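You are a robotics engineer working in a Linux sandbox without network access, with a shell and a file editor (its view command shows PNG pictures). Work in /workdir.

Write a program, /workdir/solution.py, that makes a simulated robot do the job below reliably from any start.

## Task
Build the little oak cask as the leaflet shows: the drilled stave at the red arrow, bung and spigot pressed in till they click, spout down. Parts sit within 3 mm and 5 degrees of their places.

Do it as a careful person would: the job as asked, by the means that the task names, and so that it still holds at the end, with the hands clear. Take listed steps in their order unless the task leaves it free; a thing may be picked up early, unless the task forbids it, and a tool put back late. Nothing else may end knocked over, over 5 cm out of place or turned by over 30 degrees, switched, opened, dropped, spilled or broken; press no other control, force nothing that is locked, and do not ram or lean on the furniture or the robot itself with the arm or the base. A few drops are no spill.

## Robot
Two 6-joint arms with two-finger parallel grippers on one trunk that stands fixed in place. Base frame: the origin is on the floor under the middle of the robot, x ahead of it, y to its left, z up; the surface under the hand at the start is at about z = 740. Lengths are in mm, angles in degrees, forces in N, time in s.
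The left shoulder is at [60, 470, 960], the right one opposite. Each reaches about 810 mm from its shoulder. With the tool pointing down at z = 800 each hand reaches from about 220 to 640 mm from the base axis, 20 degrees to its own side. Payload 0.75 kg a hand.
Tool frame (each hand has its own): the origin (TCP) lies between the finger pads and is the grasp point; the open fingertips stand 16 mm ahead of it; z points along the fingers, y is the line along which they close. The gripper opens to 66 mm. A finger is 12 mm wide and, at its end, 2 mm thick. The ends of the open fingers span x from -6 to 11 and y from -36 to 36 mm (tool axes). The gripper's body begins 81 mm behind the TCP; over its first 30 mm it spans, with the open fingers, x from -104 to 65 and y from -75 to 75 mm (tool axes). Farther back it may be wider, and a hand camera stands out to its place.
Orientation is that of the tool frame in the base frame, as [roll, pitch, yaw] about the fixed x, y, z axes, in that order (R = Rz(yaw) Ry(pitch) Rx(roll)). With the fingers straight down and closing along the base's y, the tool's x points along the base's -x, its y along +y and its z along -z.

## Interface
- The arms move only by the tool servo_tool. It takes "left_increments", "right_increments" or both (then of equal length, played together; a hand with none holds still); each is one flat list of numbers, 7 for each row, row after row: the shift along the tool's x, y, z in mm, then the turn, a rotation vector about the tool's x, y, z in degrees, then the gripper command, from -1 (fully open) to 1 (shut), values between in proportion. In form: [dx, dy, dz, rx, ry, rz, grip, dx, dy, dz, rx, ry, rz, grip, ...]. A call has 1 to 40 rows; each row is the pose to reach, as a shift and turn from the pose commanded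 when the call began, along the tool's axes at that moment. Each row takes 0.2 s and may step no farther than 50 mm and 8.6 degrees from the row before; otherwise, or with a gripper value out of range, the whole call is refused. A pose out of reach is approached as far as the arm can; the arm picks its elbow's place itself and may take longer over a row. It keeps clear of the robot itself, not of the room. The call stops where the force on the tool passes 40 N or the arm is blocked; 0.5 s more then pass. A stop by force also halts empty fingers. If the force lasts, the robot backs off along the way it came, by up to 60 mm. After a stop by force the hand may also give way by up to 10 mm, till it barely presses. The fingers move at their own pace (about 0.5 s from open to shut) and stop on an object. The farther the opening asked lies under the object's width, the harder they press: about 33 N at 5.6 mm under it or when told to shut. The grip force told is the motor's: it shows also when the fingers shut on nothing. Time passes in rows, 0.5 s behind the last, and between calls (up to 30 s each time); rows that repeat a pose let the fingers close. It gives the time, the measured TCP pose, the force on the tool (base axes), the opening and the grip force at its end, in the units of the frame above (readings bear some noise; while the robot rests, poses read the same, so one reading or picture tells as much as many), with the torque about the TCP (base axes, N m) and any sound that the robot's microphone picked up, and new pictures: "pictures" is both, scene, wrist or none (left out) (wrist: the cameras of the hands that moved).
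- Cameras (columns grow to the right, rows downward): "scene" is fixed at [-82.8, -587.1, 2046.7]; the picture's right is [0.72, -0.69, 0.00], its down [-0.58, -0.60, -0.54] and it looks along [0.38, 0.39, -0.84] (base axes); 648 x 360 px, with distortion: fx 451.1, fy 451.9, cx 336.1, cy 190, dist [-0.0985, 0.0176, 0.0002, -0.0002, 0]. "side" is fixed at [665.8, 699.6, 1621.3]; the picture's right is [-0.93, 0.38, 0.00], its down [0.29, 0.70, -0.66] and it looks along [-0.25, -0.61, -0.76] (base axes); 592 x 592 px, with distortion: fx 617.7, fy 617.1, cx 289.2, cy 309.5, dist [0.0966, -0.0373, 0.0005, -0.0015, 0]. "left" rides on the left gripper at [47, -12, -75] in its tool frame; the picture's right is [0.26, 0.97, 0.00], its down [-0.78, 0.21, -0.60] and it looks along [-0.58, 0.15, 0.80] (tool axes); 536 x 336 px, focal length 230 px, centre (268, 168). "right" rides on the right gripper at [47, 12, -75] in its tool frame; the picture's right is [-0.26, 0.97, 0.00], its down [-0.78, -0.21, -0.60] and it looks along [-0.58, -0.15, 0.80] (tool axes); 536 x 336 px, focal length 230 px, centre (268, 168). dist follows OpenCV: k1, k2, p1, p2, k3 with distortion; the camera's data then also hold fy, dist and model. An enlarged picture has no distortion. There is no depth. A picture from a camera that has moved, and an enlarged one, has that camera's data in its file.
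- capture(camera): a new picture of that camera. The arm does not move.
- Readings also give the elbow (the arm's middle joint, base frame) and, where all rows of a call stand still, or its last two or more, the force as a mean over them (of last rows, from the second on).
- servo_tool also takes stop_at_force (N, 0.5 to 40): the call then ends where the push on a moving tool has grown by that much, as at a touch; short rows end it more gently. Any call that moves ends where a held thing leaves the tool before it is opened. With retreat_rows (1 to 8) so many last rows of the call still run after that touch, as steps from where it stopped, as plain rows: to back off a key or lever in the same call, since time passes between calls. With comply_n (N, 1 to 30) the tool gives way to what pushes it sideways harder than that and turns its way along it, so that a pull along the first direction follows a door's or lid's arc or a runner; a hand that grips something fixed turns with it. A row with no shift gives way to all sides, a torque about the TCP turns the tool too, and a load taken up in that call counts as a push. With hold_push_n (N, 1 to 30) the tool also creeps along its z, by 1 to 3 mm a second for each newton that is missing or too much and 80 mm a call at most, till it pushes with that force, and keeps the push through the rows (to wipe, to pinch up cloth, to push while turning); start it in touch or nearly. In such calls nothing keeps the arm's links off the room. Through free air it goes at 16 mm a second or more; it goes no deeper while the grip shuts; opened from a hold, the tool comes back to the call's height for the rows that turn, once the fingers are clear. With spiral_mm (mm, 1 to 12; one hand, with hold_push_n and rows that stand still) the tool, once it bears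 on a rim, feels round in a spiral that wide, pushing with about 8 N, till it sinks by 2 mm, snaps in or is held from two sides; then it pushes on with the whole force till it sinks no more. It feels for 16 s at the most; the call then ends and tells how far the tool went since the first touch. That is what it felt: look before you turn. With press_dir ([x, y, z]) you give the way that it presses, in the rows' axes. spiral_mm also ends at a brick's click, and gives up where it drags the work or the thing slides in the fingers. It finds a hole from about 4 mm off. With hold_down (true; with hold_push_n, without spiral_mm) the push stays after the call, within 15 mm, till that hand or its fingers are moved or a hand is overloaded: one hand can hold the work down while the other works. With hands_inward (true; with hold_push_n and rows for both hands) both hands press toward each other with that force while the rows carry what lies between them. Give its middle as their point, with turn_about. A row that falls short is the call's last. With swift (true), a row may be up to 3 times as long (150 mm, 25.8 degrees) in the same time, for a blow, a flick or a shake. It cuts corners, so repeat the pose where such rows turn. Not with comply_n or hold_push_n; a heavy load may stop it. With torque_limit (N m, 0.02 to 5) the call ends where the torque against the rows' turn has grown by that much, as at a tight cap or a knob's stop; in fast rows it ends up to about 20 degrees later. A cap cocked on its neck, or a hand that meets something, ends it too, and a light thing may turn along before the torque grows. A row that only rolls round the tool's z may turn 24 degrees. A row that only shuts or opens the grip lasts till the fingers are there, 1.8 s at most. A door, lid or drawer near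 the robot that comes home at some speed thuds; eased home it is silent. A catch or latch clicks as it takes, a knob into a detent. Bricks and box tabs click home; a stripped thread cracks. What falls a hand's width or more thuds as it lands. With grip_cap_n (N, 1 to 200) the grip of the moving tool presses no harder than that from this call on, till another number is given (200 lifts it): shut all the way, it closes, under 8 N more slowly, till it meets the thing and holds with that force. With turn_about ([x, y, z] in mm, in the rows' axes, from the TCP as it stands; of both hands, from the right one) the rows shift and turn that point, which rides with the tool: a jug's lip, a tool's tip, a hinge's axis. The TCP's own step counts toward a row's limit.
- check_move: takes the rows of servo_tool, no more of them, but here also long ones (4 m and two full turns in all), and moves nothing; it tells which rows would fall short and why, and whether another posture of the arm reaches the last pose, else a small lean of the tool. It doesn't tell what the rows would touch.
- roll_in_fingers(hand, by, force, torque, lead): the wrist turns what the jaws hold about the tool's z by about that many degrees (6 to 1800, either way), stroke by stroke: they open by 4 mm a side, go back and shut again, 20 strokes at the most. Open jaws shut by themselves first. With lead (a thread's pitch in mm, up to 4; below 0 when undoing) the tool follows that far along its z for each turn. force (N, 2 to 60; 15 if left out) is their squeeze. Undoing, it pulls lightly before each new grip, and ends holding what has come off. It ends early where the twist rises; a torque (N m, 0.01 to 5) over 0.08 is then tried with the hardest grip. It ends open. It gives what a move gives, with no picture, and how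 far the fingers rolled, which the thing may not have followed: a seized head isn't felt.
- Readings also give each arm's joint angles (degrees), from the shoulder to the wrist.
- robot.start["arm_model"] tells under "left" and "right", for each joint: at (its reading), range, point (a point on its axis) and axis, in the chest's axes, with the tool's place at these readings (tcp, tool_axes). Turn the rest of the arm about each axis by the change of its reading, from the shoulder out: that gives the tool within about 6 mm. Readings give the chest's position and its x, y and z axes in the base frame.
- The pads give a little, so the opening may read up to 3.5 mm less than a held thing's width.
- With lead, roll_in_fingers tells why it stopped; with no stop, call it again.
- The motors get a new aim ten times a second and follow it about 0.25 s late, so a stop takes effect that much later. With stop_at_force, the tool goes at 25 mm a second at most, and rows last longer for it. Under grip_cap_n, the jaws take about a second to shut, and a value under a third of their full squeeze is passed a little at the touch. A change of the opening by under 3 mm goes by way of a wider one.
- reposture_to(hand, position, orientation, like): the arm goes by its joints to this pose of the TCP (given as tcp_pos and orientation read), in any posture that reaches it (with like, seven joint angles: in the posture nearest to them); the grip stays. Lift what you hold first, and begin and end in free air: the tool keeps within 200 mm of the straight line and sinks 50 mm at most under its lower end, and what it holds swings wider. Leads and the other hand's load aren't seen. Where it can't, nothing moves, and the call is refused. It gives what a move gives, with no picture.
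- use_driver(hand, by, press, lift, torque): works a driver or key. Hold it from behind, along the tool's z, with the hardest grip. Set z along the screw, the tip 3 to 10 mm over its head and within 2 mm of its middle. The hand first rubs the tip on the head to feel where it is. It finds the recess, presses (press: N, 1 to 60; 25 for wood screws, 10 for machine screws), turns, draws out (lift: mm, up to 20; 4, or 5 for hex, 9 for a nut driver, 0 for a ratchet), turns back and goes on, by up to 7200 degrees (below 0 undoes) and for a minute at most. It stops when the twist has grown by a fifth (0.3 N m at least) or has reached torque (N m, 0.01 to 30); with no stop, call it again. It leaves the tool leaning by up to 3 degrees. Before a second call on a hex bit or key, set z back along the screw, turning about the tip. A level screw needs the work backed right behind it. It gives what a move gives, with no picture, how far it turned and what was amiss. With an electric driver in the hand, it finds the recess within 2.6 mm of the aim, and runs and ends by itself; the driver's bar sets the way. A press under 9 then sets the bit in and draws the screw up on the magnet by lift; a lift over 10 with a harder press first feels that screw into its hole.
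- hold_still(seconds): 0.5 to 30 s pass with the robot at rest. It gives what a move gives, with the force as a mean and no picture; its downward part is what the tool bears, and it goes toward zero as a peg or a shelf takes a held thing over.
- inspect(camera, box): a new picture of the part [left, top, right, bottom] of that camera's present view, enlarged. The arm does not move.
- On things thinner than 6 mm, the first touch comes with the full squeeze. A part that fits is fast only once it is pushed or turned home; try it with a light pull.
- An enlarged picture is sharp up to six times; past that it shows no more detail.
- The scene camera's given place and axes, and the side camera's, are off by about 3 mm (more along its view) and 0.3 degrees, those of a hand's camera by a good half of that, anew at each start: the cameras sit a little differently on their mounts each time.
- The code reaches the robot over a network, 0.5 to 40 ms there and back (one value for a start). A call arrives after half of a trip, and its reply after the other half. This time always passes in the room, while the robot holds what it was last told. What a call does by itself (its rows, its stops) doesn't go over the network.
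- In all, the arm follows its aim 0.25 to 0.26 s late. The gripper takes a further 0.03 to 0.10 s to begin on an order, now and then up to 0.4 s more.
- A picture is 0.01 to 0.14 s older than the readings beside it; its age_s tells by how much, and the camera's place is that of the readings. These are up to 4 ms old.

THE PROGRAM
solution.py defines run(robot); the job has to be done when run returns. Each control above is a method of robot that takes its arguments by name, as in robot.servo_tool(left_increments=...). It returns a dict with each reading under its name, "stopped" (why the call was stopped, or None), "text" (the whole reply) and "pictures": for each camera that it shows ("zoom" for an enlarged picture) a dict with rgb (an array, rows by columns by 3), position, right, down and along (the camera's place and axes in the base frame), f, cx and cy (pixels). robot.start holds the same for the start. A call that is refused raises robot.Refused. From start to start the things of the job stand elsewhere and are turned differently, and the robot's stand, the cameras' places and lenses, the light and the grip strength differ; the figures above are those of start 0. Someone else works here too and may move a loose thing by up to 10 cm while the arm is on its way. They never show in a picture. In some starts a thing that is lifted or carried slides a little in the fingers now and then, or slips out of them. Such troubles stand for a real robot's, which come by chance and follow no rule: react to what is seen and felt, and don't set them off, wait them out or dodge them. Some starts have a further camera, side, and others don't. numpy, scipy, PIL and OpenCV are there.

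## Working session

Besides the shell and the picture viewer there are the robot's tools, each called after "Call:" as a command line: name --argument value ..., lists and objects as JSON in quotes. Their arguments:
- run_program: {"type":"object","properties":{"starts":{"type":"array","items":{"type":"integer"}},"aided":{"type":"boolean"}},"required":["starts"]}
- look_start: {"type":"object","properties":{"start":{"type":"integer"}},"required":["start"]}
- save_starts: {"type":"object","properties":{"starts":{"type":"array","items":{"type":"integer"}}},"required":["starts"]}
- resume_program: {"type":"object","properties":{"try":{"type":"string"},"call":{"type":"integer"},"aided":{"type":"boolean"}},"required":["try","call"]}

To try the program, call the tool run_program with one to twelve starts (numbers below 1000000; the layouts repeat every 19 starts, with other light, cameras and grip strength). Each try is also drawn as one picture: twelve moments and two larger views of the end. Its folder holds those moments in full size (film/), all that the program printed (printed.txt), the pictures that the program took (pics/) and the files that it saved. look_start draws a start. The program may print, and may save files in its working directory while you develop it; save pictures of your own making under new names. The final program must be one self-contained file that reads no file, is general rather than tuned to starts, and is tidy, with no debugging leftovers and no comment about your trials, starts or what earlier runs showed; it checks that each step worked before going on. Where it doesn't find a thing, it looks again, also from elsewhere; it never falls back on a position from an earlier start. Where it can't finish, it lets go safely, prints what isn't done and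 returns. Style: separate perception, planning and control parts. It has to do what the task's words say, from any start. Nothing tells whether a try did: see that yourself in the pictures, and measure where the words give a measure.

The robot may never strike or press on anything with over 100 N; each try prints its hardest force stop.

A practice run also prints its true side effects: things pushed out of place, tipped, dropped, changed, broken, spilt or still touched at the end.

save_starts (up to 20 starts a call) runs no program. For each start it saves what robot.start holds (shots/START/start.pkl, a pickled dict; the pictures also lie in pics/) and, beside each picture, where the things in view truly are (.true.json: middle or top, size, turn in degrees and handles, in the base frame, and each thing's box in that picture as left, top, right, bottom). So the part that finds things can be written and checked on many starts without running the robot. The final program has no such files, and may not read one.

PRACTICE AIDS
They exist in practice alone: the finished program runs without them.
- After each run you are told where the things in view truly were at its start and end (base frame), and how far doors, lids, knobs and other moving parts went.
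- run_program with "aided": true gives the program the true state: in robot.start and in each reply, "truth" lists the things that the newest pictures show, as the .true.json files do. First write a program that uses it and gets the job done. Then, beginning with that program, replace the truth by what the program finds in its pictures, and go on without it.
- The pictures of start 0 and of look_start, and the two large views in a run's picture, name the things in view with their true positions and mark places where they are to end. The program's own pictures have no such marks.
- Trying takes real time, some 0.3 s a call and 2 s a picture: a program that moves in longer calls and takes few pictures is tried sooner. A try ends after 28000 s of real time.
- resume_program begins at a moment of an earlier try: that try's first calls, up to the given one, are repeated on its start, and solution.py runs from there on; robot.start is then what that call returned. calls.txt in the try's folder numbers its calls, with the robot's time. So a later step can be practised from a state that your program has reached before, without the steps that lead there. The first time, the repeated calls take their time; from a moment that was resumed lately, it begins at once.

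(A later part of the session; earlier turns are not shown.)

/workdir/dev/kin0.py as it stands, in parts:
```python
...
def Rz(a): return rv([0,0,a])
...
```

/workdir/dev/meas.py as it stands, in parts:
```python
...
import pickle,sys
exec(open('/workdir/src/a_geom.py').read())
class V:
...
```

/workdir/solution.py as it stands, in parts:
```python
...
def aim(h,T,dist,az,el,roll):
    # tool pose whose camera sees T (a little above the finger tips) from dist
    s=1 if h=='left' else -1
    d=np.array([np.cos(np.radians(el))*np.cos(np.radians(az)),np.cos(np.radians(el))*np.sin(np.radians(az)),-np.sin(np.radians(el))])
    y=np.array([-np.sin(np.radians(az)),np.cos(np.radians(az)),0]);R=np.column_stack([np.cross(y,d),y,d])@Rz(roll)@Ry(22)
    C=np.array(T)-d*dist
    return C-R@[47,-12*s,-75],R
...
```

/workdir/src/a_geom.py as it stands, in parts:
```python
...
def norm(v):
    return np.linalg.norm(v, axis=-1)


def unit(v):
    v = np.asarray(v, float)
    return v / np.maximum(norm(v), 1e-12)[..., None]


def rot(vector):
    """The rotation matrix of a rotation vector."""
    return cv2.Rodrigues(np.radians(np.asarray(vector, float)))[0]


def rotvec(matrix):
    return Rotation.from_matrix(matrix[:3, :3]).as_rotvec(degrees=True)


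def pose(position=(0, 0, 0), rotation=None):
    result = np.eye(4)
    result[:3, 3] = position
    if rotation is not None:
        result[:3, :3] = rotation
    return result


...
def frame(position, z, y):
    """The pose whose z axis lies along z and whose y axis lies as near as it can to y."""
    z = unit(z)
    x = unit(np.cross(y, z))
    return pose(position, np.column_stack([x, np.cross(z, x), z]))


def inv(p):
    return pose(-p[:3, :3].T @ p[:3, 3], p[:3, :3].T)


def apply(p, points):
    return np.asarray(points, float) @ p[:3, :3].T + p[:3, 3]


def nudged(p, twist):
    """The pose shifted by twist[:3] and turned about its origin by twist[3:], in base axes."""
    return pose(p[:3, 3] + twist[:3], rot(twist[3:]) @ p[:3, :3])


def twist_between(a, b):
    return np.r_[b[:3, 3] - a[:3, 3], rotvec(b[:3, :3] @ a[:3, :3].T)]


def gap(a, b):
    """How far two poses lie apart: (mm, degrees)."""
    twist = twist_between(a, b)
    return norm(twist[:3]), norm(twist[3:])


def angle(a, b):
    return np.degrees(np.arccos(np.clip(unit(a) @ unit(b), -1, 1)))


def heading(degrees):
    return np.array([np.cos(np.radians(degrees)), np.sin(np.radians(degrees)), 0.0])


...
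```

View /workdir/tmp/m.png

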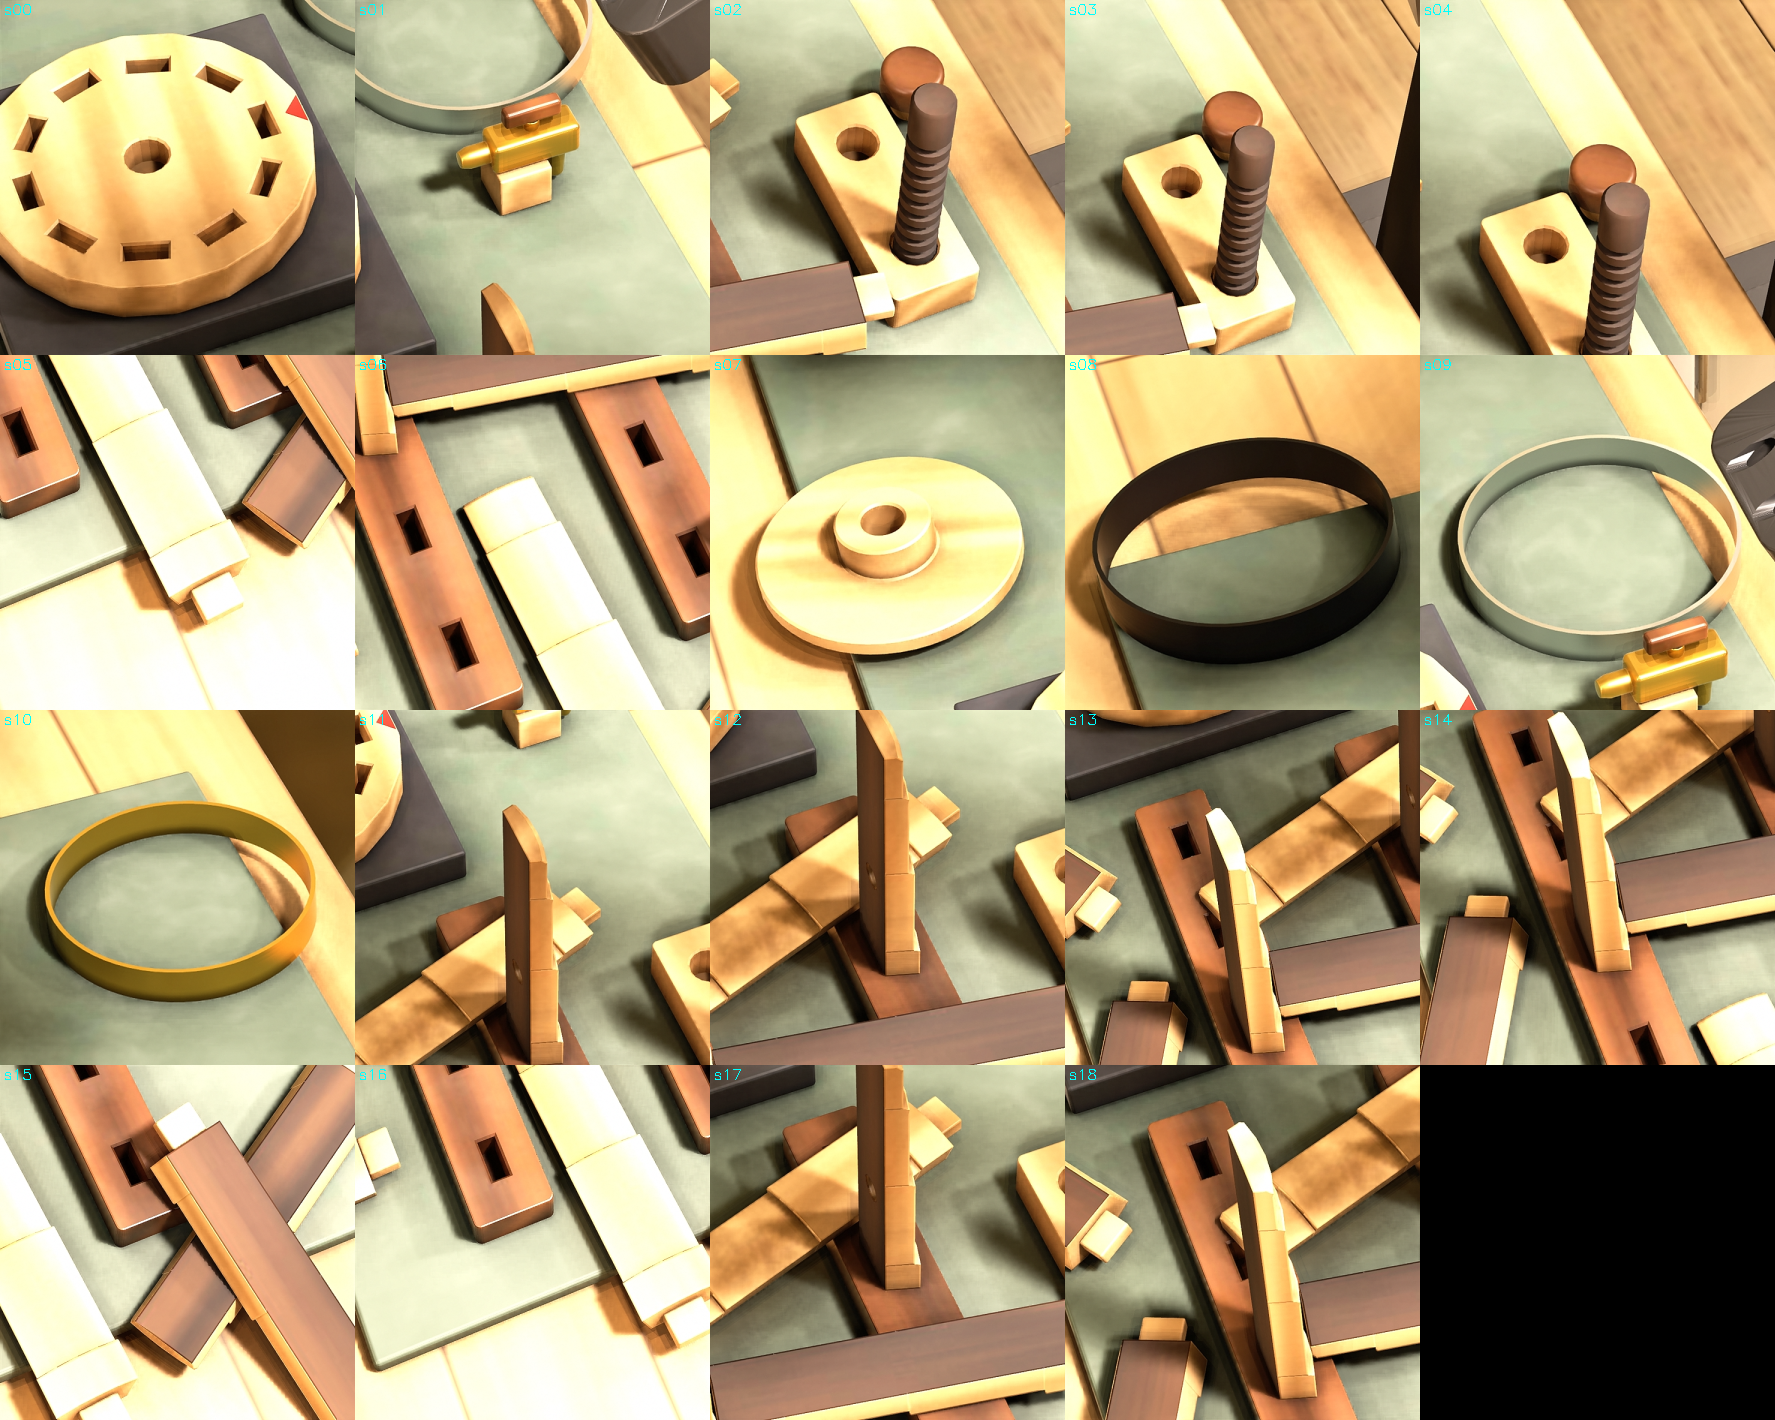

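```bash
cd /workdir; cat > tmp/leaf.py <<'E'
import cv2,numpy as np,pickle,json,glob
exec(open('dev/kin0.py').read().split("if __name__")[0])
def proj(c,P):
    d=np.asarray(P,float)-c['position']; z=d@c['along']
    x=(d@c['right'])/z;y=(d@c['down'])/z
    if 'dist' in c:
        k=c['dist'];r2=x*x+y*y;g=1+k[0]*r2+k[1]*r2*r2
        x,y=x*g+2*k[2]*x*y+k[3]*(r2+2*x*x),y*g+k[2]*(r2+2*y*y)+2*k[3]*x*y
    return np.stack([c['cx']+c['f']*x, c['cy']+c.get('fy',c['f'])*y],-1)
def base(s):
    for f in glob.glob(f'shots/{s}/pics/*.true.json'):
        for t in json.load(open(f))['things']:
            if t['name']=='charred stick': return np.array(t['centre'][:2]+[790.])-[-160,243,0]
def ray(c,u):
    K=np.array([[c['f'],0,c['cx']],[0,c.get('fy',c['f']),c['cy']],[0,0,1]])
    x=cv2.undistortPoints(np.array([[u]],float),K,c['dist'])[0,0]
    d=x[0]*c['right']+x[1]*c['down']+c['along'];return d/np.linalg.norm(d)
def tri(obs):
    A=np.zeros((3,3));b=np.zeros(3);R=[]
    for s,u in obs:
        c=pickle.load(open(f'shots/{s}/start.pkl','rb'))['pictures']['side'];d=ray(c,u);o=c['position']-base(s);M=np.eye(3)-np.outer(d,d);A+=M;b+=M@o;R.append((M,o))
    p=np.linalg.solve(A,b);return p.round(),[round(np.linalg.norm(M@(p-o)),1) for M,o in R]
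if __name__=='__main__':
    print([base(s)[:2].tolist() for s in range(19)])
    print('top +y',tri([(1,(70,197)),(2,(968-592,126)),(3,(1234-1184,160)),(5,(10,773-592)),(11,(1208-1184,788-592))]))
    print('top -y',tri([(1,(188,133)),(2,(1124-592,235)),(3,(1382-1184,35)),(5,(152,690-592)),(11,(1359-1184,777-592))]))
    print('bot +y',tri([(1,(138,317)),(8,(783-592,1042-592)),(11,(1301-1184,947-592))]))
    print('bot -y',tri([(1,(240,236)),(2,(1032-592,351)),(3,(1450-1184,161))]))
    print('foot +y back',tri([(1,(76,294)),(8,(710-592,1111-592)),(11,(1211-1184,941-592)),(3,(1252-1184,248))]))
E
python3 tmp/leaf.py; python3 - <<'E'
import pickle,numpy as np
for s in range(19):
    d=pickle.load(open(f'/workdir/shots/{s}/start.pkl','rb'));print(d['left_joint angles'],d['right_joint angles'])
E
```

```text
[[518.0, -20.0], [568.0, 30.0], [518.0, 30.0], [518.0, -70.0], [518.0, 30.0], [518.0, 30.0], [518.0, 80.0], [518.0, -70.0], [518.0, 30.0], [468.0, -70.0], [468.0, -20.0], [518.0, 30.0], [518.0, 30.0], [518.0, -70.0], [568.0, -20.0], [568.0, 30.0], [518.0, 30.0], [518.0, -20.0], [518.0, -20.0]]
top +y (array([337., 216., 210.]), [np.float64(50.1), np.float64(19.3), np.float64(32.7), np.float64(27.4), np.float64(10.8)])
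top -y (array([ 330., -197.,  218.]), [np.float64(68.3), np.float64(33.5), np.float64(45.7), np.float64(49.8), np.float64(16.0)])
bot +y (array([266., 111., -82.]), [np.float64(23.5), np.float64(21.6), np.float64(2.1)])
bot -y (array([ 185., -222.,  -41.]), [np.float64(39.5), np.float64(15.3), np.float64(45.6)])
foot +y back (array([411., 159., -65.]), [np.float64(32.2), np.float64(51.0), np.float64(10.1), np.float64(70.4)])
[33.1, -0.4, 0.0, 90.6, 0.0, 91.1, 33.0] [54.8, 29.7, 0.0, 57.3, 0.2, 94.3, 54.3]
[28.5, -1.0, 0.0, 90.5, 0.1, 91.8, 28.4] [55.4, 32.5, 0.0, 59.9, 0.1, 89.0, 55.0]
[23.6, 1.3, 0.0, 95.7, 0.0, 84.3, 23.4] [56.5, 39.9, 0.0, 38.3, 0.1, 103.2, 56.0]
[40.5, 7.9, 0.0, 90.7, 0.0, 82.7, 40.3] [53.0, 21.1, 0.0, 68.2, 0.0, 91.9, 52.7]
[27.6, 1.4, 0.0, 95.0, 0.0, 84.8, 27.5] [61.7, 24.2, 0.0, 58.5, 0.0, 98.6, 61.3]
[16.5, 0.3, 0.0, 93.7, 0.0, 87.2, 16.4] [55.2, 31.3, 0.0, 61.9, 0.1, 88.1, 54.6]
[28.6, -9.0, 0.0, 107.7, 0.0, 82.5, 28.4] [56.9, 39.1, 0.0, 48.6, 0.0, 93.8, 56.2]
[49.9, 6.8, 0.0, 73.7, 0.0, 100.8, 49.7] [53.2, 22.5, 0.0, 68.6, 0.1, 90.2, 52.8]
[37.4, -5.8, 0.0, 89.5, 0.0, 97.4, 37.2] [56.0, 35.4, 0.0, 49.8, 0.1, 96.2, 55.6]
[50.2, 7.5, 0.0, 80.8, 0.0, 93.0, 50.0] [51.1, 12.3, 0.0, 76.7, 0.1, 92.3, 50.8]
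[38.5, -0.4, 0.0, 86.4, 0.1, 95.2, 38.5] [52.9, 22.1, 0.0, 76.8, 0.1, 82.4, 52.6]
[24.5, -0.8, 0.0, 102.5, 0.0, 79.6, 24.3] [55.0, 30.4, 0.0, 63.5, 0.1, 87.5, 54.5]
[12.2, 7.8, 0.0, 83.4, 0.0, 90.0, 12.1] [56.1, 36.4, 0.0, 46.4, 0.0, 98.6, 55.6]
[-44.2, 3.2, 0.0, 101.3, -0.1, 77.1, -44.0] [41.9, 12.8, 0.0, 80.7, 0.0, 87.8, 41.7]
[38.9, 1.1, 0.0, 85.2, 0.0, 94.8, 38.7] [52.9, 21.1, 0.0, 70.8, -0.1, 89.5, 52.6]
[19.6, 5.8, 0.0, 89.5, -0.1, 85.9, 19.4] [56.3, 36.4, 0.0, 53.2, 0.1, 91.8, 55.8]
[-55.8, 2.2, 0.0, 96.9, -0.1, 82.4, -55.6] [55.1, 31.7, 0.0, 53.6, 0.2, 96.1, 54.6]
[39.0, 1.8, 0.0, 81.0, 0.0, 98.4, 38.8] [54.2, 27.5, 0.0, 56.8, 0.0, 97.1, 53.8]
[40.8, 8.8, 0.0, 89.4, 0.0, 83.0, 40.6] [54.7, 29.6, 0.0, 64.9, 0.0, 86.9, 54.3]
```

```bash
cd /workdir; cat > tmp/leaf2.py <<'E'
exec(open('tmp/leaf.py').read().split("if __name__")[0])
from scipy.optimize import least_squares
O={1:{'tl':(70,197),'tr':(188,133),'bl':(138,317),'br':(240,236),'fl':(76,294)},2:{'tl':(968-592,126),'tr':(1124-592,235),'br':(1032-592,351),'fr':(1094-592,314)},
3:{'tl':(1234-1184,160),'tr':(1382-1184,35),'br':(1450-1184,161),'fl':(1252-1184,248)},5:{'tl':(10,773-592),'tr':(152,690-592),'fl':(5,880-592)},11:{'tl':(1208-1184,788-592),'tr':(1359-1184,777-592),'bl':(1301-1184,947-592),'fl':(1211-1184,941-592)}}
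C={s:pickle.load(open(f'shots/{s}/start.pkl','rb'))['pictures']['side'] for s in O}
def f(x):
    w,dx,h,z0,fx,fw=x[:6];r=[]
    P=dict(tl=(dx,w,h),tr=(dx,-w,h),bl=(0,w,z0),br=(0,-w,z0),fl=(fx,fw,0),fr=(fx,-fw,0))
    for i,s in enumerate(O):
        a=x[6+3*i:9+3*i]
        for k,u in O[s].items(): r+=list(proj(C[s],Rz(a[2])@P[k]+[a[0],a[1],740])-u)
    return np.array(r)
r=least_squares(f,[200,100,260,0,180,180]+[700,0,0]*5);print(r.x[:6].round(),np.abs(r.fun).max())
for i,s in enumerate(O):print(s,r.x[6+3*i:9+3*i].round(),base(s))
E
python3 tmp/leaf2.py
```

```text
Traceback (most recent call last):
  File "/workdir/tmp/leaf2.py", line 1, in <module>
    exec(open('tmp/leaf.py').read().split("if __name__")[0])
    ~~~~^^^^^^^^^^^^^^^^^^^^^^^^^^^^^^^^^^^^^^^^^^^^^^^^^^^^
  File "<string>", line 2
    exec(open('dev/kin0.py').read().split("
                                          ^
SyntaxError: unterminated string literal (detected at line 2)
```

```bash
cd /workdir; sed -i "1s/.*/__name__='x';exec(open('tmp\/leaf.py').read())/" tmp/leaf2.py; python3 tmp/leaf2.py
```

```text
[208. 148. 261.   7. 191. 216.] 11.086453976804933
1 [765.   7. -15.] [568.  30. 790.]
2 [695.   1.   2.] [518.  30. 790.]
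3 [708. -74.  12.] [518. -70. 790.]
5 [729.  71.   3.] [518.  30. 790.]
11 [708.  17.  -2.] [518.  30. 790.]
```

```bash
cd /workdir
cat > src/b_arm.py <<'E'


# ======================================================================================
# Kinematics. Six joints: waist, shoulder, elbow, forearm roll, wrist pitch, tool roll.
# ======================================================================================

HANDS = ("left", "right")
OTHER = {"left": "right", "right": "left"}
SHOULDER = {"left": np.array([60.0, 470, 960]), "right": np.array([60.0, -470, 960])}
UPPER_ARM, FOREARM, HAND_LENGTH = np.array([59.55, 0, 300]), 300.0, 199.8
JOINT_LOW = np.array([-170, -98, 28, -168, 9, -168])
JOINT_HIGH = np.array([170, 66, 172, 168, 120, 168])
CAMERA_MOUNT = {"left": pose([47, -12, -75], rot([-31.15, -23.98, 72.46])),
                "right": pose([47, 12, -75], rot([-25.68, -33.38, 100.81]))}

# The ways in which an arm differs from its readings, and how large each usually is.
OFFSET, PLAY, SHIFT, LEAN, LENGTH, SAG = (slice(0, 6), slice(6, 12), slice(12, 15),
                                          slice(15, 17), slice(17, 20), slice(20, 23))
ARM_ERROR_SIZE = np.array([1.2, 1.2, 1.2, 3, 3, 3] + [0.2, 0.1, 0.1, 0.25, 0.2, 0.3] + [4] * 3
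                          + [0.3] * 2 + [1.5] * 3 + [0.6] * 3)


def spin(axis, degrees):
    """Rotation matrices about a coordinate axis, one for each angle."""
    radians = np.radians(degrees)
    i, j = (axis + 1) % 3, (axis + 2) % 3
    matrices = np.zeros(np.shape(radians) + (3, 3))
    matrices[..., axis, axis] = 1
    matrices[..., i, i] = matrices[..., j, j] = np.cos(radians)
    matrices[..., j, i] = np.sin(radians)
    matrices[..., i, j] = -np.sin(radians)
    return matrices


def forward(hand, joints, errors=np.zeros(len(ARM_ERROR_SIZE))):
    """The tool's pose and the elbow's place, for any number of postures or sets of errors."""
    q = joints + errors[..., OFFSET] + errors[..., PLAY]
    upper = np.sin(np.radians(q[..., 1] + 11))
    fore = np.sin(np.radians(q[..., 1] + q[..., 2]))
    tool = (fore * np.cos(np.radians(q[..., 4])) + np.cos(np.radians(q[..., 1] + q[..., 2]))
            * np.sin(np.radians(q[..., 4])) * np.cos(np.radians(q[..., 3])))
    sag = errors[..., SAG] * np.stack([0.6 * upper + 0.4 * fore, fore, tool], -1)
    lean, stretch = errors[..., LEAN], 1 + errors[..., LENGTH] / 300
    axes = (spin(0, lean[..., 0]) @ spin(1, lean[..., 1]) @ spin(2, q[..., 0])
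            @ spin(1, q[..., 1] + sag[..., 0]))
    elbow = SHOULDER[hand] + errors[..., SHIFT] + axes @ UPPER_ARM * stretch[..., :1]
    axes = axes @ spin(1, q[..., 2] + sag[..., 1] - 90)
    wrist = elbow + axes[..., 0] * FOREARM * stretch[..., 1:2]
    axes = axes @ spin(0, q[..., 3]) @ spin(1, q[..., 4] + sag[..., 2] * np.cos(np.radians(q[..., 3])))
    axes = axes @ spin(0, q[..., 5]) @ spin(1, 90)
    return pose(wrist + axes[..., 2] * HAND_LENGTH * stretch[..., 2:], axes), elbow


def backward(hand, tool):
    """The postures whose readings are these poses; the arm is straight where it falls short."""
    reach = tool[..., :3, 3] - HAND_LENGTH * tool[..., :3, 2] - SHOULDER[hand]
    span, upper = norm(reach), norm(UPPER_ARM)
    crook = np.degrees(np.arctan2(UPPER_ARM[0], UPPER_ARM[2]))

    def corner(a, b, opposite):
        return np.degrees(np.arccos(np.clip((a * a + b * b - opposite ** 2) / (2 * a * b), -1, 1)))

    waist = np.degrees(np.arctan2(reach[..., 1], reach[..., 0]))
    shoulder = np.degrees(np.arccos(reach[..., 2] / span)) - corner(upper, span, FOREARM) - crook
    elbow = 180 - corner(upper, FOREARM, span) + crook
    rest = spin(1, 90 - shoulder - elbow) @ spin(2, -waist) @ tool[..., :3, :3] @ spin(1, -90)
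    wrist = np.degrees([np.arctan2(rest[..., 1, 0], -rest[..., 2, 0]),
                        np.arccos(np.clip(rest[..., 0, 0], -1, 1)),
                        np.arctan2(rest[..., 0, 1], rest[..., 0, 2])])
    return np.stack([waist, shoulder, elbow, *wrist], -1)


def room_to_move(joints):
    """How many degrees the tightest joint has left; negative for a posture that can't be."""
    return np.minimum(joints - JOINT_LOW, JOINT_HIGH - joints).min(-1)
E
python3 - <<'E'
import re
s=open('/workdir/src/a_geom.py').read()
s=s.replace('''def pose(position=(0, 0, 0), rotation=None):
    result = np.eye(4)
    result[:3, 3] = position
    if rotation is not None:
        result[:3, :3] = rotation
    return result
''','''def pose(position=(0, 0, 0), rotation=np.eye(3)):
    """One pose, or a stack of them."""
    stack = np.broadcast_shapes(np.shape(position)[:-1], np.shape(rotation)[:-2])
    result = np.zeros(stack + (4, 4))
    result[..., :3, :3], result[..., :3, 3], result[..., 3, 3] = rotation, position, 1
    return result
''')
s=s.replace('''    return pose(position, np.column_stack([x, np.cross(z, x), z]))''','''    return pose(position, np.stack(np.broadcast_arrays(x, np.cross(z, x), z), -1))''')
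s=s.replace('''def inv(p):
    return pose(-p[:3, :3].T @ p[:3, 3], p[:3, :3].T)


def apply(p, points):
    return np.asarray(points, float) @ p[:3, :3].T + p[:3, 3]
''','''def inv(p):
    back = np.swapaxes(p[..., :3, :3], -1, -2)
    return pose(-(back @ p[..., :3, 3:])[..., 0], back)


def apply(p, points):
    """The points as carried by a pose, or by each of a stack of poses."""
    points = np.asarray(points, float)
    origin = p[..., :3, 3] if points.ndim == 1 else p[..., None, :3, 3]
    return points @ np.swapaxes(p[..., :3, :3], -1, -2) + origin
''')
s=s.replace('''    """The rotation matrix of a rotation vector."""
    return cv2.Rodrigues(np.radians(np.asarray(vector, float)))[0]''','''    """The rotation matrix of a rotation vector, or one for each of several."""
    return Rotation.from_rotvec(np.array(vector, float), degrees=True).as_matrix()''')
s=s.replace("Rotation.from_matrix(matrix[:3, :3])","Rotation.from_matrix(matrix[..., :3, :3])")
s=s.replace('''    return pose(p[:3, 3] + twist[:3], rot(twist[3:]) @ p[:3, :3])''','''    return pose(p[..., :3, 3] + twist[..., :3], rot(twist[..., 3:]) @ p[..., :3, :3])''')
s=s.replace('''    return np.r_[b[:3, 3] - a[:3, 3], rotvec(b[:3, :3] @ a[:3, :3].T)]''','''    return np.concatenate([b[..., :3, 3] - a[..., :3, 3], rotvec(b @ inv(a))], -1)''')
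s=s.replace("    return norm(twist[:3]), norm(twist[3:])","    return norm(twist[..., :3]), norm(twist[..., 3:])")
s=s.replace('''    return np.degrees(np.arccos(np.clip(unit(a) @ unit(b), -1, 1)))''','''    return np.degrees(np.arccos(np.clip(dot(unit(a), unit(b)), -1, 1)))''')
s=s.replace('''def unit(v):''','''def dot(a, b):
    return np.einsum("...i,...i->...", a, b)


def unit(v):''')
s=s.replace('''    return np.array([np.cos(np.radians(degrees)), np.sin(np.radians(degrees)), 0.0])''','''    radians = np.radians(degrees)
    return np.stack([np.cos(radians), np.sin(radians), 0 * radians], -1)''')
s=re.sub(r'np\.einsum\("ij,ij->i", ','dot(',s)
open('/workdir/src/a_geom.py','w').write(s)
E
cat > tmp/exp.py <<'E'

import os,pickle,time,socket
def readq(r,h):
    return backward(h,pose(r[h+'_tcp_pos'],Rotation.from_euler('xyz',r[h+'_orientation'],degrees=True).as_matrix()))
class R:
    def __init__(s,robot):
        s.r=robot;s.last=robot.start;s.aim={h:readq(s.last,h) for h in HANDS};s.g={h:-1 for h in HANDS};s.log=[]
    def send(s,paths,**kw):
        args={}
        for h,qs in paths.items():
            T=inv(forward(h,s.aim[h])[0])@forward(h,np.array(qs))[0]
            args[h+'_increments']=np.c_[T[:,:3,3],rotvec(T),np.full(len(T),s.g[h])].ravel().tolist()
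        s.last=s.r.servo_tool(**args,**kw)
        for h,qs in paths.items(): s.aim[h]=np.array(qs[-1])
        s.log.append(dict(paths=paths,q={h:readq(s.last,h) for h in HANDS},t=s.last['clock'],F={h:s.last[h+'_force'] for h in HANDS},stop=s.last['stopped']))
        return s.last
    def go(s,goals,n=1,hold=0,**kw):
        for n in range(n,41):
            P={h:np.linspace(s.aim[h],q,n+1) for h,q in goals.items()}
            g=[gap(T[:-1],T[1:]) for T in (forward(h,p)[0] for h,p in P.items())]
            if all(a.max()<42 and b.max()<8 for a,b in g):break
        return s.send({h:list(p[1:])+[p[-1]]*hold for h,p in P.items()},**kw)
def zoom(robot,name,c,P,mm,n):
    d=np.asarray(P,float)-c['position'];z=d@c['along'];u=np.array([c['cx']+c['f']*(d@c['right'])/z,c['cy']+c['f']*(d@c['down'])/z]);H,W=c['rgb'].shape[:2]
    h=c['f']*mm/z/2;w=h*W/H
    try:
        r=robot.inspect(camera=name,box=[int(max(0,u[0]-w)),int(max(0,u[1]-h)),int(min(W,u[0]+w)),int(min(H,u[1]+h))])
        pickle.dump(dict(r['pictures']['zoom'],read={k:v for k,v in r.items() if k!='pictures'}),open(n+'.pkl','wb'));cv2.imwrite(n+'.png',r['pictures']['zoom']['rgb'][:,:,::-1])
    except robot.Refused as e: print('refused',n,e)
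def run(robot):
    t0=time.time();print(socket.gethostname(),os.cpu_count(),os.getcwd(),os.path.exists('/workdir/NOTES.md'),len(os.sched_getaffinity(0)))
    c0=time.process_time();w0=time.time();a=np.random.rand(300,300)
    for k in range(300):np.exp(a)
    print('bench',time.process_time()-c0,time.time()-w0)
    r=R(robot);rng=np.random.default_rng(1)
    q0={'left':np.array([-25,20,55,40,45,10.]),'right':np.array([30,12,70,-50,50,-20.])}
    r.go(q0)
    for k in range(150):
        sc=rng.choice([0.15,0.4,1,2.5]);n=rng.choice([1,1,2,4])
        g={h:np.clip(r.aim[h]+sc*rng.normal(size=6)*[.7,1.3,1,1,1,1],q0[h]-4,q0[h]+4) for h in HANDS}
        r.go(g,n)
        if k%10==0:r.go(g)
    pickle.dump(r.log,open('log.pkl','wb'));print('time',time.time()-t0,r.last['clock'])
    t0=time.time()
    for k in range(5):robot.capture(camera='left')
    print('5 pics',time.time()-t0)
E
cat src/a_geom.py src/b_arm.py tmp/exp.py > solution.py; python3 - <<'E'
exec(open('/workdir/solution.py').read())
d=pickle.load(open('/workdir/shots/3/start.pkl','rb'))
for h in HANDS:
    q=readq(d,h);print(q.round(2),d[h+'_joint angles'],forward(h,q)[0][:3,3],d[h+'_tcp_pos'],forward(h,q)[1],d[h+'_elbow'])
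print(forward('left',np.array([-25,20,55,40,45,10.]))[0].round(2),forward('right',np.array([30,12,70,-50,50,-20.]))[0].round(2))
E
```

```text
[-4.054e+01  7.810e+00  9.090e+01 -4.000e-02  8.256e+01 -4.043e+01] [40.5, 7.9, 0.0, 90.7, 0.0, 82.7, 40.3] [ 357.7  215.2 1003.9] [357.7, 215.2, 1003.9] [ 135.82924664  405.14451653 1249.11916941] [135.0, 404.5, 1249.1]
[5.300e+01 2.112e+01 6.810e+01 1.000e-02 9.192e+01 5.269e+01] [53.0, 21.1, 0.0, 68.2, 0.0, 91.9, 52.7] [ 336.6 -102.9 1022.7] [336.6, -102.9, 1022.7] [ 158.4880245  -339.31134794 1218.39270065] [157.0, -339.5, 1218.0]
[[-2.70000e-01  2.20000e-01  9.40000e-01  6.53780e+02]
 [ 7.60000e-01  6.40000e-01  6.00000e-02  2.93320e+02]
 [-5.90000e-01  7.30000e-01 -3.40000e-01  1.23121e+03]
 [ 0.00000e+00  0.00000e+00  0.00000e+00  1.00000e+00]] [[-2.60000e-01 -3.40000e-01  9.00000e-01  6.02360e+02]
 [-9.40000e-01  3.10000e-01 -1.60000e-01 -2.92250e+02]
 [-2.30000e-01 -8.90000e-01 -4.00000e-01  1.20326e+03]
 [ 0.00000e+00  0.00000e+00  0.00000e+00  1.00000e+00]]
```

```bash
cd /workdir; python3 - <<'E'
s=open('tmp/exp.py').read()
s=s.replace("q0={'left':np.array([-25,20,55,40,45,10.]),'right':np.array([30,12,70,-50,50,-20.])}","q0={'left':backward('left',frame([500,110,1020],[.3,-.6,-.7],[1,.5,0])),'right':backward('right',frame([520,-130,1020],[.65,.3,-.7],[-.4,1,0]))};print(q0)")
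s=s.replace("F={h:","J={h:s.last[h+'_joint angles'] for h in HANDS},P={h:s.last[h+'_tcp_pos'] for h in HANDS},F={h:")
open('tmp/exp.py','w').write(s)
E
cat src/a_geom.py src/b_arm.py tmp/exp.py > solution.py; python3 - <<'E'
exec(open('/workdir/solution.py').read())
print(backward('left',frame([500,110,1020],[.3,-.6,-.7],[1,.5,0])),backward('right',frame([520,-130,1020],[.65,.3,-.7],[-.4,1,0])))
E
```

```text
[-32.00460307  18.62254336  83.11370806 -31.5849932   43.53981832
  47.83103422] [ 40.30270103  16.37316453  87.38782434 -20.38136779  33.33929914
  30.3161591 ]
```

Call:
run_program --starts '[0,1,2,3,4,5]'

```text
start 0: the program ran to its end; ended at 163 s after 171 calls; force stops 0; side effects: none; picture: runs/009_start0/film.png
truly, at the start (base frame, mm): tap stave middle [447.0, 170.0, 836.0], turned -90.0 degrees; oak stave middle [474.0, 140.0, 776.0], turned -72.0 degrees; oak stave middle [507.0, 350.0, 758.0], turned -176.0 degrees; oak stave middle [672.0, 308.0, 755.0], turned -89.0 degrees; oak stave middle [552.0, 224.0, 836.0], turned -90.0 degrees; oak stave middle [628.0, 254.0, 763.0], turned 154.0 degrees; oak stave middle [639.0, 70.0, 753.0], turned 31.0 degrees; oak stave middle [397.0, 364.0, 756.0], turned 121.0 degrees; oak stave middle [412.0, 404.0, 764.0], turned -169.0 degrees; oak stave middle [460.0, 228.0, 774.0], turned 80.0 degrees; iron hoop middle [566.0, -406.0, 760.0], turned 19.0 degrees; steel hoop middle [359.0, -115.0, 758.0], turned 96.0 degrees; brass hoop middle [355.0, -335.0, 758.0], turned -30.0 degrees; charred stick middle [358.0, 223.0, 813.0], turned -90.0 degrees; cask lid middle [600.0, -199.0, 766.0], turned -16.0 degrees; cork bung middle [321.0, 145.0, 764.0], turned -43.0 degrees
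truly, at the end (base frame, mm): tap stave middle [447.0, 170.0, 836.0], turned -90.0 degrees; oak stave middle [474.0, 140.0, 776.0], turned -72.0 degrees; oak stave middle [507.0, 350.0, 758.0], turned -176.0 degrees; oak stave middle [672.0, 308.0, 755.0], turned -89.0 degrees; oak stave middle [552.0, 224.0, 836.0], turned -90.0 degrees; oak stave middle [628.0, 254.0, 763.0], turned 154.0 degrees; oak stave middle [639.0, 70.0, 753.0], turned 31.0 degrees; oak stave middle [397.0, 364.0, 756.0], turned 121.0 degrees; oak stave middle [412.0, 404.0, 764.0], turned -169.0 degrees; oak stave middle [460.0, 228.0, 774.0], turned 80.0 degrees; iron hoop middle [566.0, -406.0, 760.0], turned 19.0 degrees; steel hoop middle [359.0, -115.0, 758.0], turned 96.0 degrees; brass hoop middle [355.0, -335.0, 758.0], turned -30.0 degrees; charred stick middle [358.0, 223.0, 813.0], turned -90.0 degrees; cask lid middle [600.0, -199.0, 766.0], turned -16.0 degrees; cork bung middle [321.0, 145.0, 764.0], turned -43.0 degrees
vm 2 /workdir/runs/009_start0 True 2
bench 0.03838548499999994 0.03839278221130371
{'left': array([-32.00460307,  18.62254336,  83.11370806, -31.5849932 ,
        43.53981832,  47.83103422]), 'right': array([ 40.30270103,  16.37316453,  87.38782434, -20.38136779,
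        33.33929914,  30.3161591 ])}
time 219.425231218338 162.7
5 pics 4.805677652359009

start 1: the program ran to its end; ended at 166 s after 171 calls; force stops 0; side effects: none; picture: runs/009_start1/film.png
truly, at the start (base frame, mm): tap stave middle [497.0, 220.0, 836.0], turned -90.0 degrees; oak stave middle [547.0, 223.0, 771.0], turned 178.0 degrees; oak stave middle [577.0, 464.0, 768.0], turned 139.0 degrees; oak stave middle [733.0, 326.0, 762.0], turned -88.0 degrees; oak stave middle [602.0, 274.0, 836.0], turned -90.0 degrees; oak stave middle [663.0, 299.0, 760.0], turned -141.0 degrees; oak stave middle [675.0, 240.0, 766.0], turned 164.0 degrees; oak stave middle [471.0, 536.0, 749.0], turned -5.0 degrees; oak stave middle [611.0, 449.0, 756.0], turned -79.0 degrees; oak stave middle [549.0, 243.0, 756.0], turned -168.0 degrees; iron hoop middle [601.0, -386.0, 759.0], turned 52.0 degrees; steel hoop middle [403.0, -165.0, 758.0], turned -122.0 degrees; brass hoop middle [426.0, -365.0, 758.0], turned 6.0 degrees; charred stick middle [408.0, 273.0, 813.0], turned -90.0 degrees; cask lid middle [592.0, -197.0, 766.0], turned -59.0 degrees; cork bung middle [445.0, 217.0, 764.0], turned -34.0 degrees
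truly, at the end (base frame, mm): tap stave middle [497.0, 220.0, 836.0], turned -90.0 degrees; oak stave middle [547.0, 223.0, 771.0], turned 178.0 degrees; oak stave middle [577.0, 464.0, 768.0], turned 139.0 degrees; oak stave middle [733.0, 326.0, 762.0], turned -88.0 degrees; oak stave middle [602.0, 274.0, 836.0], turned -90.0 degrees; oak stave middle [663.0, 299.0, 760.0], turned -141.0 degrees; oak stave middle [675.0, 240.0, 766.0], turned 164.0 degrees; oak stave middle [471.0, 536.0, 749.0], turned -5.0 degrees; oak stave middle [611.0, 449.0, 756.0], turned -79.0 degrees; oak stave middle [549.0, 243.0, 756.0], turned -168.0 degrees; iron hoop middle [601.0, -386.0, 759.0], turned 52.0 degrees; steel hoop middle [403.0, -165.0, 758.0], turned -122.0 degrees; brass hoop middle [426.0, -365.0, 758.0], turned 6.0 degrees; charred stick middle [408.0, 273.0, 813.0], turned -90.0 degrees; cask lid middle [592.0, -197.0, 766.0], turned -59.0 degrees; cork bung middle [445.0, 217.0, 764.0], turned -34.0 degrees
vm 2 /workdir/runs/009_start1 True 2
bench 0.067513292 0.10910558700561523
{'left': array([-32.00460307,  18.62254336,  83.11370806, -31.5849932 ,
        43.53981832,  47.83103422]), 'right': array([ 40.30270103,  16.37316453,  87.38782434, -20.38136779,
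        33.33929914,  30.3161591 ])}
time 231.42572832107544 165.5
5 pics 5.02269983291626

start 2: the program ran to its end; ended at 162 s after 171 calls; force stops 0; side effects: none; picture: runs/009_start2/film.png
truly, at the start (base frame, mm): tap stave middle [447.0, 220.0, 836.0], turned -90.0 degrees; oak stave middle [401.0, 135.0, 756.0], turned -176.0 degrees; oak stave middle [614.0, 399.0, 768.0], turned -82.0 degrees; oak stave middle [606.0, 324.0, 756.0], turned -174.0 degrees; oak stave middle [500.0, 279.0, 756.0], turned 11.0 degrees; oak stave middle [667.0, 259.0, 755.0], turned -45.0 degrees; oak stave middle [637.0, 111.0, 757.0], turned -151.0 degrees; oak stave middle [446.0, 529.0, 749.0], turned 6.0 degrees; oak stave middle [447.0, 328.0, 836.0], turned -90.0 degrees; oak stave middle [352.0, 379.0, 758.0], turned 32.0 degrees; iron hoop middle [640.0, -321.0, 758.0], turned -70.0 degrees; steel hoop middle [401.0, -150.0, 758.0], turned -90.0 degrees; brass hoop middle [369.0, -300.0, 758.0], turned -13.0 degrees; charred stick middle [358.0, 273.0, 813.0], turned -90.0 degrees; cask lid middle [551.0, -145.0, 766.0], turned -90.0 degrees; cork bung middle [298.0, 231.0, 754.0], turned 41.0 degrees
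truly, at the end (base frame, mm): tap stave middle [447.0, 220.0, 836.0], turned -90.0 degrees; oak stave middle [401.0, 135.0, 756.0], turned -176.0 degrees; oak stave middle [614.0, 399.0, 768.0], turned -82.0 degrees; oak stave middle [606.0, 324.0, 756.0], turned -174.0 degrees; oak stave middle [500.0, 279.0, 756.0], turned 11.0 degrees; oak stave middle [667.0, 259.0, 755.0], turned -45.0 degrees; oak stave middle [637.0, 111.0, 757.0], turned -151.0 degrees; oak stave middle [446.0, 529.0, 749.0], turned 6.0 degrees; oak stave middle [447.0, 328.0, 836.0], turned -90.0 degrees; oak stave middle [352.0, 379.0, 758.0], turned 32.0 degrees; iron hoop middle [640.0, -321.0, 758.0], turned -70.0 degrees; steel hoop middle [401.0, -150.0, 758.0], turned -90.0 degrees; brass hoop middle [369.0, -300.0, 758.0], turned -13.0 degrees; charred stick middle [358.0, 273.0, 813.0], turned -90.0 degrees; cask lid middle [551.0, -145.0, 766.0], turned -90.0 degrees; cork bung middle [298.0, 231.0, 754.0], turned 41.0 degrees
vm 2 /workdir/runs/009_start2 True 2
bench 0.04866154299999992 0.04870247840881348
{'left': array([-32.00460307,  18.62254336,  83.11370806, -31.5849932 ,
        43.53981832,  47.83103422]), 'right': array([ 40.30270103,  16.37316453,  87.38782434, -20.38136779,
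        33.33929914,  30.3161591 ])}
time 224.09901547431946 161.5
5 pics 4.142648696899414

start 3: the program ran to its end; ended at 162 s after 171 calls; force stops 0; side effects: none; picture: runs/009_start3/film.png
truly, at the start (base frame, mm): tap stave middle [447.0, 120.0, 836.0], turned -90.0 degrees; oak stave middle [445.0, 21.0, 766.0], turned -88.0 degrees; oak stave middle [600.0, 325.0, 756.0], turned 38.0 degrees; oak stave middle [552.0, 228.0, 836.0], turned -90.0 degrees; oak stave middle [490.0, 257.0, 756.0], turned -172.0 degrees; oak stave middle [500.0, 198.0, 773.0], turned -169.0 degrees; oak stave middle [645.0, 87.0, 789.0], turned 103.0 degrees; oak stave middle [405.0, 393.0, 746.0], turned 117.0 degrees; oak stave middle [403.0, 349.0, 754.0], turned 118.0 degrees; oak stave middle [447.0, 174.0, 836.0], turned -90.0 degrees; iron hoop middle [548.0, -435.0, 760.0], turned 79.0 degrees; steel hoop middle [359.0, -235.0, 758.0], turned 86.0 degrees; brass hoop middle [340.0, -442.0, 756.0], turned -22.0 degrees; charred stick middle [358.0, 173.0, 813.0], turned -90.0 degrees; cask lid middle [554.0, -257.0, 766.0], turned -176.0 degrees; cork bung middle [358.0, 117.0, 771.0], turned -90.0 degrees
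truly, at the end (base frame, mm): tap stave middle [447.0, 120.0, 836.0], turned -90.0 degrees; oak stave middle [445.0, 21.0, 766.0], turned -88.0 degrees; oak stave middle [600.0, 325.0, 756.0], turned 38.0 degrees; oak stave middle [552.0, 228.0, 836.0], turned -90.0 degrees; oak stave middle [490.0, 257.0, 756.0], turned -172.0 degrees; oak stave middle [500.0, 198.0, 773.0], turned -169.0 degrees; oak stave middle [645.0, 87.0, 789.0], turned 103.0 degrees; oak stave middle [405.0, 393.0, 746.0], turned 117.0 degrees; oak stave middle [403.0, 349.0, 754.0], turned 118.0 degrees; oak stave middle [447.0, 174.0, 836.0], turned -90.0 degrees; iron hoop middle [548.0, -435.0, 760.0], turned 79.0 degrees; steel hoop middle [359.0, -235.0, 758.0], turned 86.0 degrees; brass hoop middle [340.0, -442.0, 756.0], turned -22.0 degrees; charred stick middle [358.0, 173.0, 813.0], turned -90.0 degrees; cask lid middle [554.0, -257.0, 766.0], turned -176.0 degrees; cork bung middle [358.0, 117.0, 771.0], turned -90.0 degrees
vm 2 /workdir/runs/009_start3 True 2
bench 0.06607240199999997 0.06671762466430664
{'left': array([-32.00460307,  18.62254336,  83.11370806, -31.5849932 ,
        43.53981832,  47.83103422]), 'right': array([ 40.30270103,  16.37316453,  87.38782434, -20.38136779,
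        33.33929914,  30.3161591 ])}
time 231.06649088859558 162.3
5 pics 4.378401041030884

start 4: the program ran to its end; ended at 165 s after 171 calls; force stops 0; side effects: none; picture: runs/009_start4/film.png
truly, at the start (base frame, mm): tap stave middle [447.0, 220.0, 836.0], turned -90.0 degrees; oak stave middle [570.0, 230.0, 776.0], turned -71.0 degrees; oak stave middle [634.0, 492.0, 746.0], turned 89.0 degrees; oak stave middle [642.0, 479.0, 759.0], turned -179.0 degrees; oak stave middle [601.0, 372.0, 758.0], turned 15.0 degrees; oak stave middle [656.0, 313.0, 749.0], turned 5.0 degrees; oak stave middle [649.0, 161.0, 780.0], turned -85.0 degrees; oak stave middle [331.0, 470.0, 748.0], turned 81.0 degrees; oak stave middle [580.0, 336.0, 773.0], turned 80.0 degrees; oak stave middle [487.0, 362.0, 767.0], turned -178.0 degrees; iron hoop middle [610.0, -334.0, 758.0], turned 124.0 degrees; steel hoop middle [401.0, -150.0, 758.0], turned -90.0 degrees; brass hoop middle [338.0, -348.0, 756.0], turned -123.0 degrees; charred stick middle [358.0, 273.0, 813.0], turned -90.0 degrees; cask lid middle [582.0, -143.0, 766.0], turned -3.0 degrees; cork bung middle [381.0, 166.0, 762.0], turned -28.0 degrees
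truly, at the end (base frame, mm): tap stave middle [447.0, 220.0, 836.0], turned -90.0 degrees; oak stave middle [570.0, 230.0, 776.0], turned -71.0 degrees; oak stave middle [634.0, 492.0, 746.0], turned 89.0 degrees; oak stave middle [642.0, 479.0, 759.0], turned -179.0 degrees; oak stave middle [601.0, 372.0, 758.0], turned 15.0 degrees; oak stave middle [656.0, 313.0, 749.0], turned 5.0 degrees; oak stave middle [649.0, 161.0, 780.0], turned -85.0 degrees; oak stave middle [331.0, 470.0, 748.0], turned 81.0 degrees; oak stave middle [580.0, 336.0, 773.0], turned 80.0 degrees; oak stave middle [487.0, 362.0, 767.0], turned -178.0 degrees; iron hoop middle [610.0, -334.0, 758.0], turned 124.0 degrees; steel hoop middle [401.0, -150.0, 758.0], turned -90.0 degrees; brass hoop middle [338.0, -348.0, 756.0], turned -123.0 degrees; charred stick middle [358.0, 273.0, 813.0], turned -90.0 degrees; cask lid middle [582.0, -143.0, 766.0], turned -3.0 degrees; cork bung middle [381.0, 166.0, 762.0], turned -28.0 degrees
vm 2 /workdir/runs/009_start4 True 2
bench 0.05545627799999997 0.05580401420593262
{'left': array([-32.00460307,  18.62254336,  83.11370806, -31.5849932 ,
        43.53981832,  47.83103422]), 'right': array([ 40.30270103,  16.37316453,  87.38782434, -20.38136779,
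        33.33929914,  30.3161591 ])}
time 233.4031627178192 165.3
5 pics 5.163314580917358

start 5: the program ran to its end; ended at 162 s after 171 calls; force stops 0; side effects: none; picture: runs/009_start5/film.png
truly, at the start (base frame, mm): tap stave middle [447.0, 220.0, 836.0], turned -90.0 degrees; oak stave middle [447.0, 166.0, 836.0], turned -90.0 degrees; oak stave middle [604.0, 406.0, 764.0], turned 88.0 degrees; oak stave middle [683.0, 333.0, 751.0], turned 104.0 degrees; oak stave middle [594.0, 280.0, 771.0], turned 103.0 degrees; oak stave middle [552.0, 220.0, 836.0], turned -90.0 degrees; oak stave middle [643.0, 194.0, 752.0], turned 20.0 degrees; oak stave middle [381.0, 519.0, 754.0], turned 102.0 degrees; oak stave middle [387.0, 428.0, 760.0], turned 6.0 degrees; oak stave middle [466.0, 318.0, 774.0], turned 106.0 degrees; iron hoop middle [579.0, -381.0, 758.0], turned 48.0 degrees; steel hoop middle [401.0, -150.0, 758.0], turned -90.0 degrees; brass hoop middle [353.0, -326.0, 758.0], turned -70.0 degrees; charred stick middle [358.0, 273.0, 813.0], turned -90.0 degrees; cask lid middle [565.0, -165.0, 766.0], turned -138.0 degrees; cork bung middle [358.0, 217.0, 771.0], turned -90.0 degrees
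truly, at the end (base frame, mm): tap stave middle [447.0, 220.0, 836.0], turned -90.0 degrees; oak stave middle [447.0, 166.0, 836.0], turned -90.0 degrees; oak stave middle [604.0, 406.0, 764.0], turned 88.0 degrees; oak stave middle [683.0, 333.0, 751.0], turned 104.0 degrees; oak stave middle [594.0, 280.0, 771.0], turned 103.0 degrees; oak stave middle [552.0, 220.0, 836.0], turned -90.0 degrees; oak stave middle [643.0, 194.0, 752.0], turned 20.0 degrees; oak stave middle [381.0, 519.0, 754.0], turned 102.0 degrees; oak stave middle [387.0, 428.0, 760.0], turned 6.0 degrees; oak stave middle [466.0, 318.0, 774.0], turned 106.0 degrees; iron hoop middle [579.0, -381.0, 758.0], turned 48.0 degrees; steel hoop middle [401.0, -150.0, 758.0], turned -90.0 degrees; brass hoop middle [353.0, -326.0, 758.0], turned -70.0 degrees; charred stick middle [358.0, 273.0, 813.0], turned -90.0 degrees; cask lid middle [565.0, -165.0, 766.0], turned -138.0 degrees; cork bung middle [358.0, 217.0, 771.0], turned -90.0 degrees
vm 2 /workdir/runs/009_start5 True 2
bench 0.05366014100000005 0.053960561752319336
{'left': array([-32.00460307,  18.62254336,  83.11370806, -31.5849932 ,
        43.53981832,  47.83103422]), 'right': array([ 40.30270103,  16.37316453,  87.38782434, -20.38136779,
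        33.33929914,  30.3161591 ])}
time 231.91712856292725 162.1
5 pics 4.506637811660767
```

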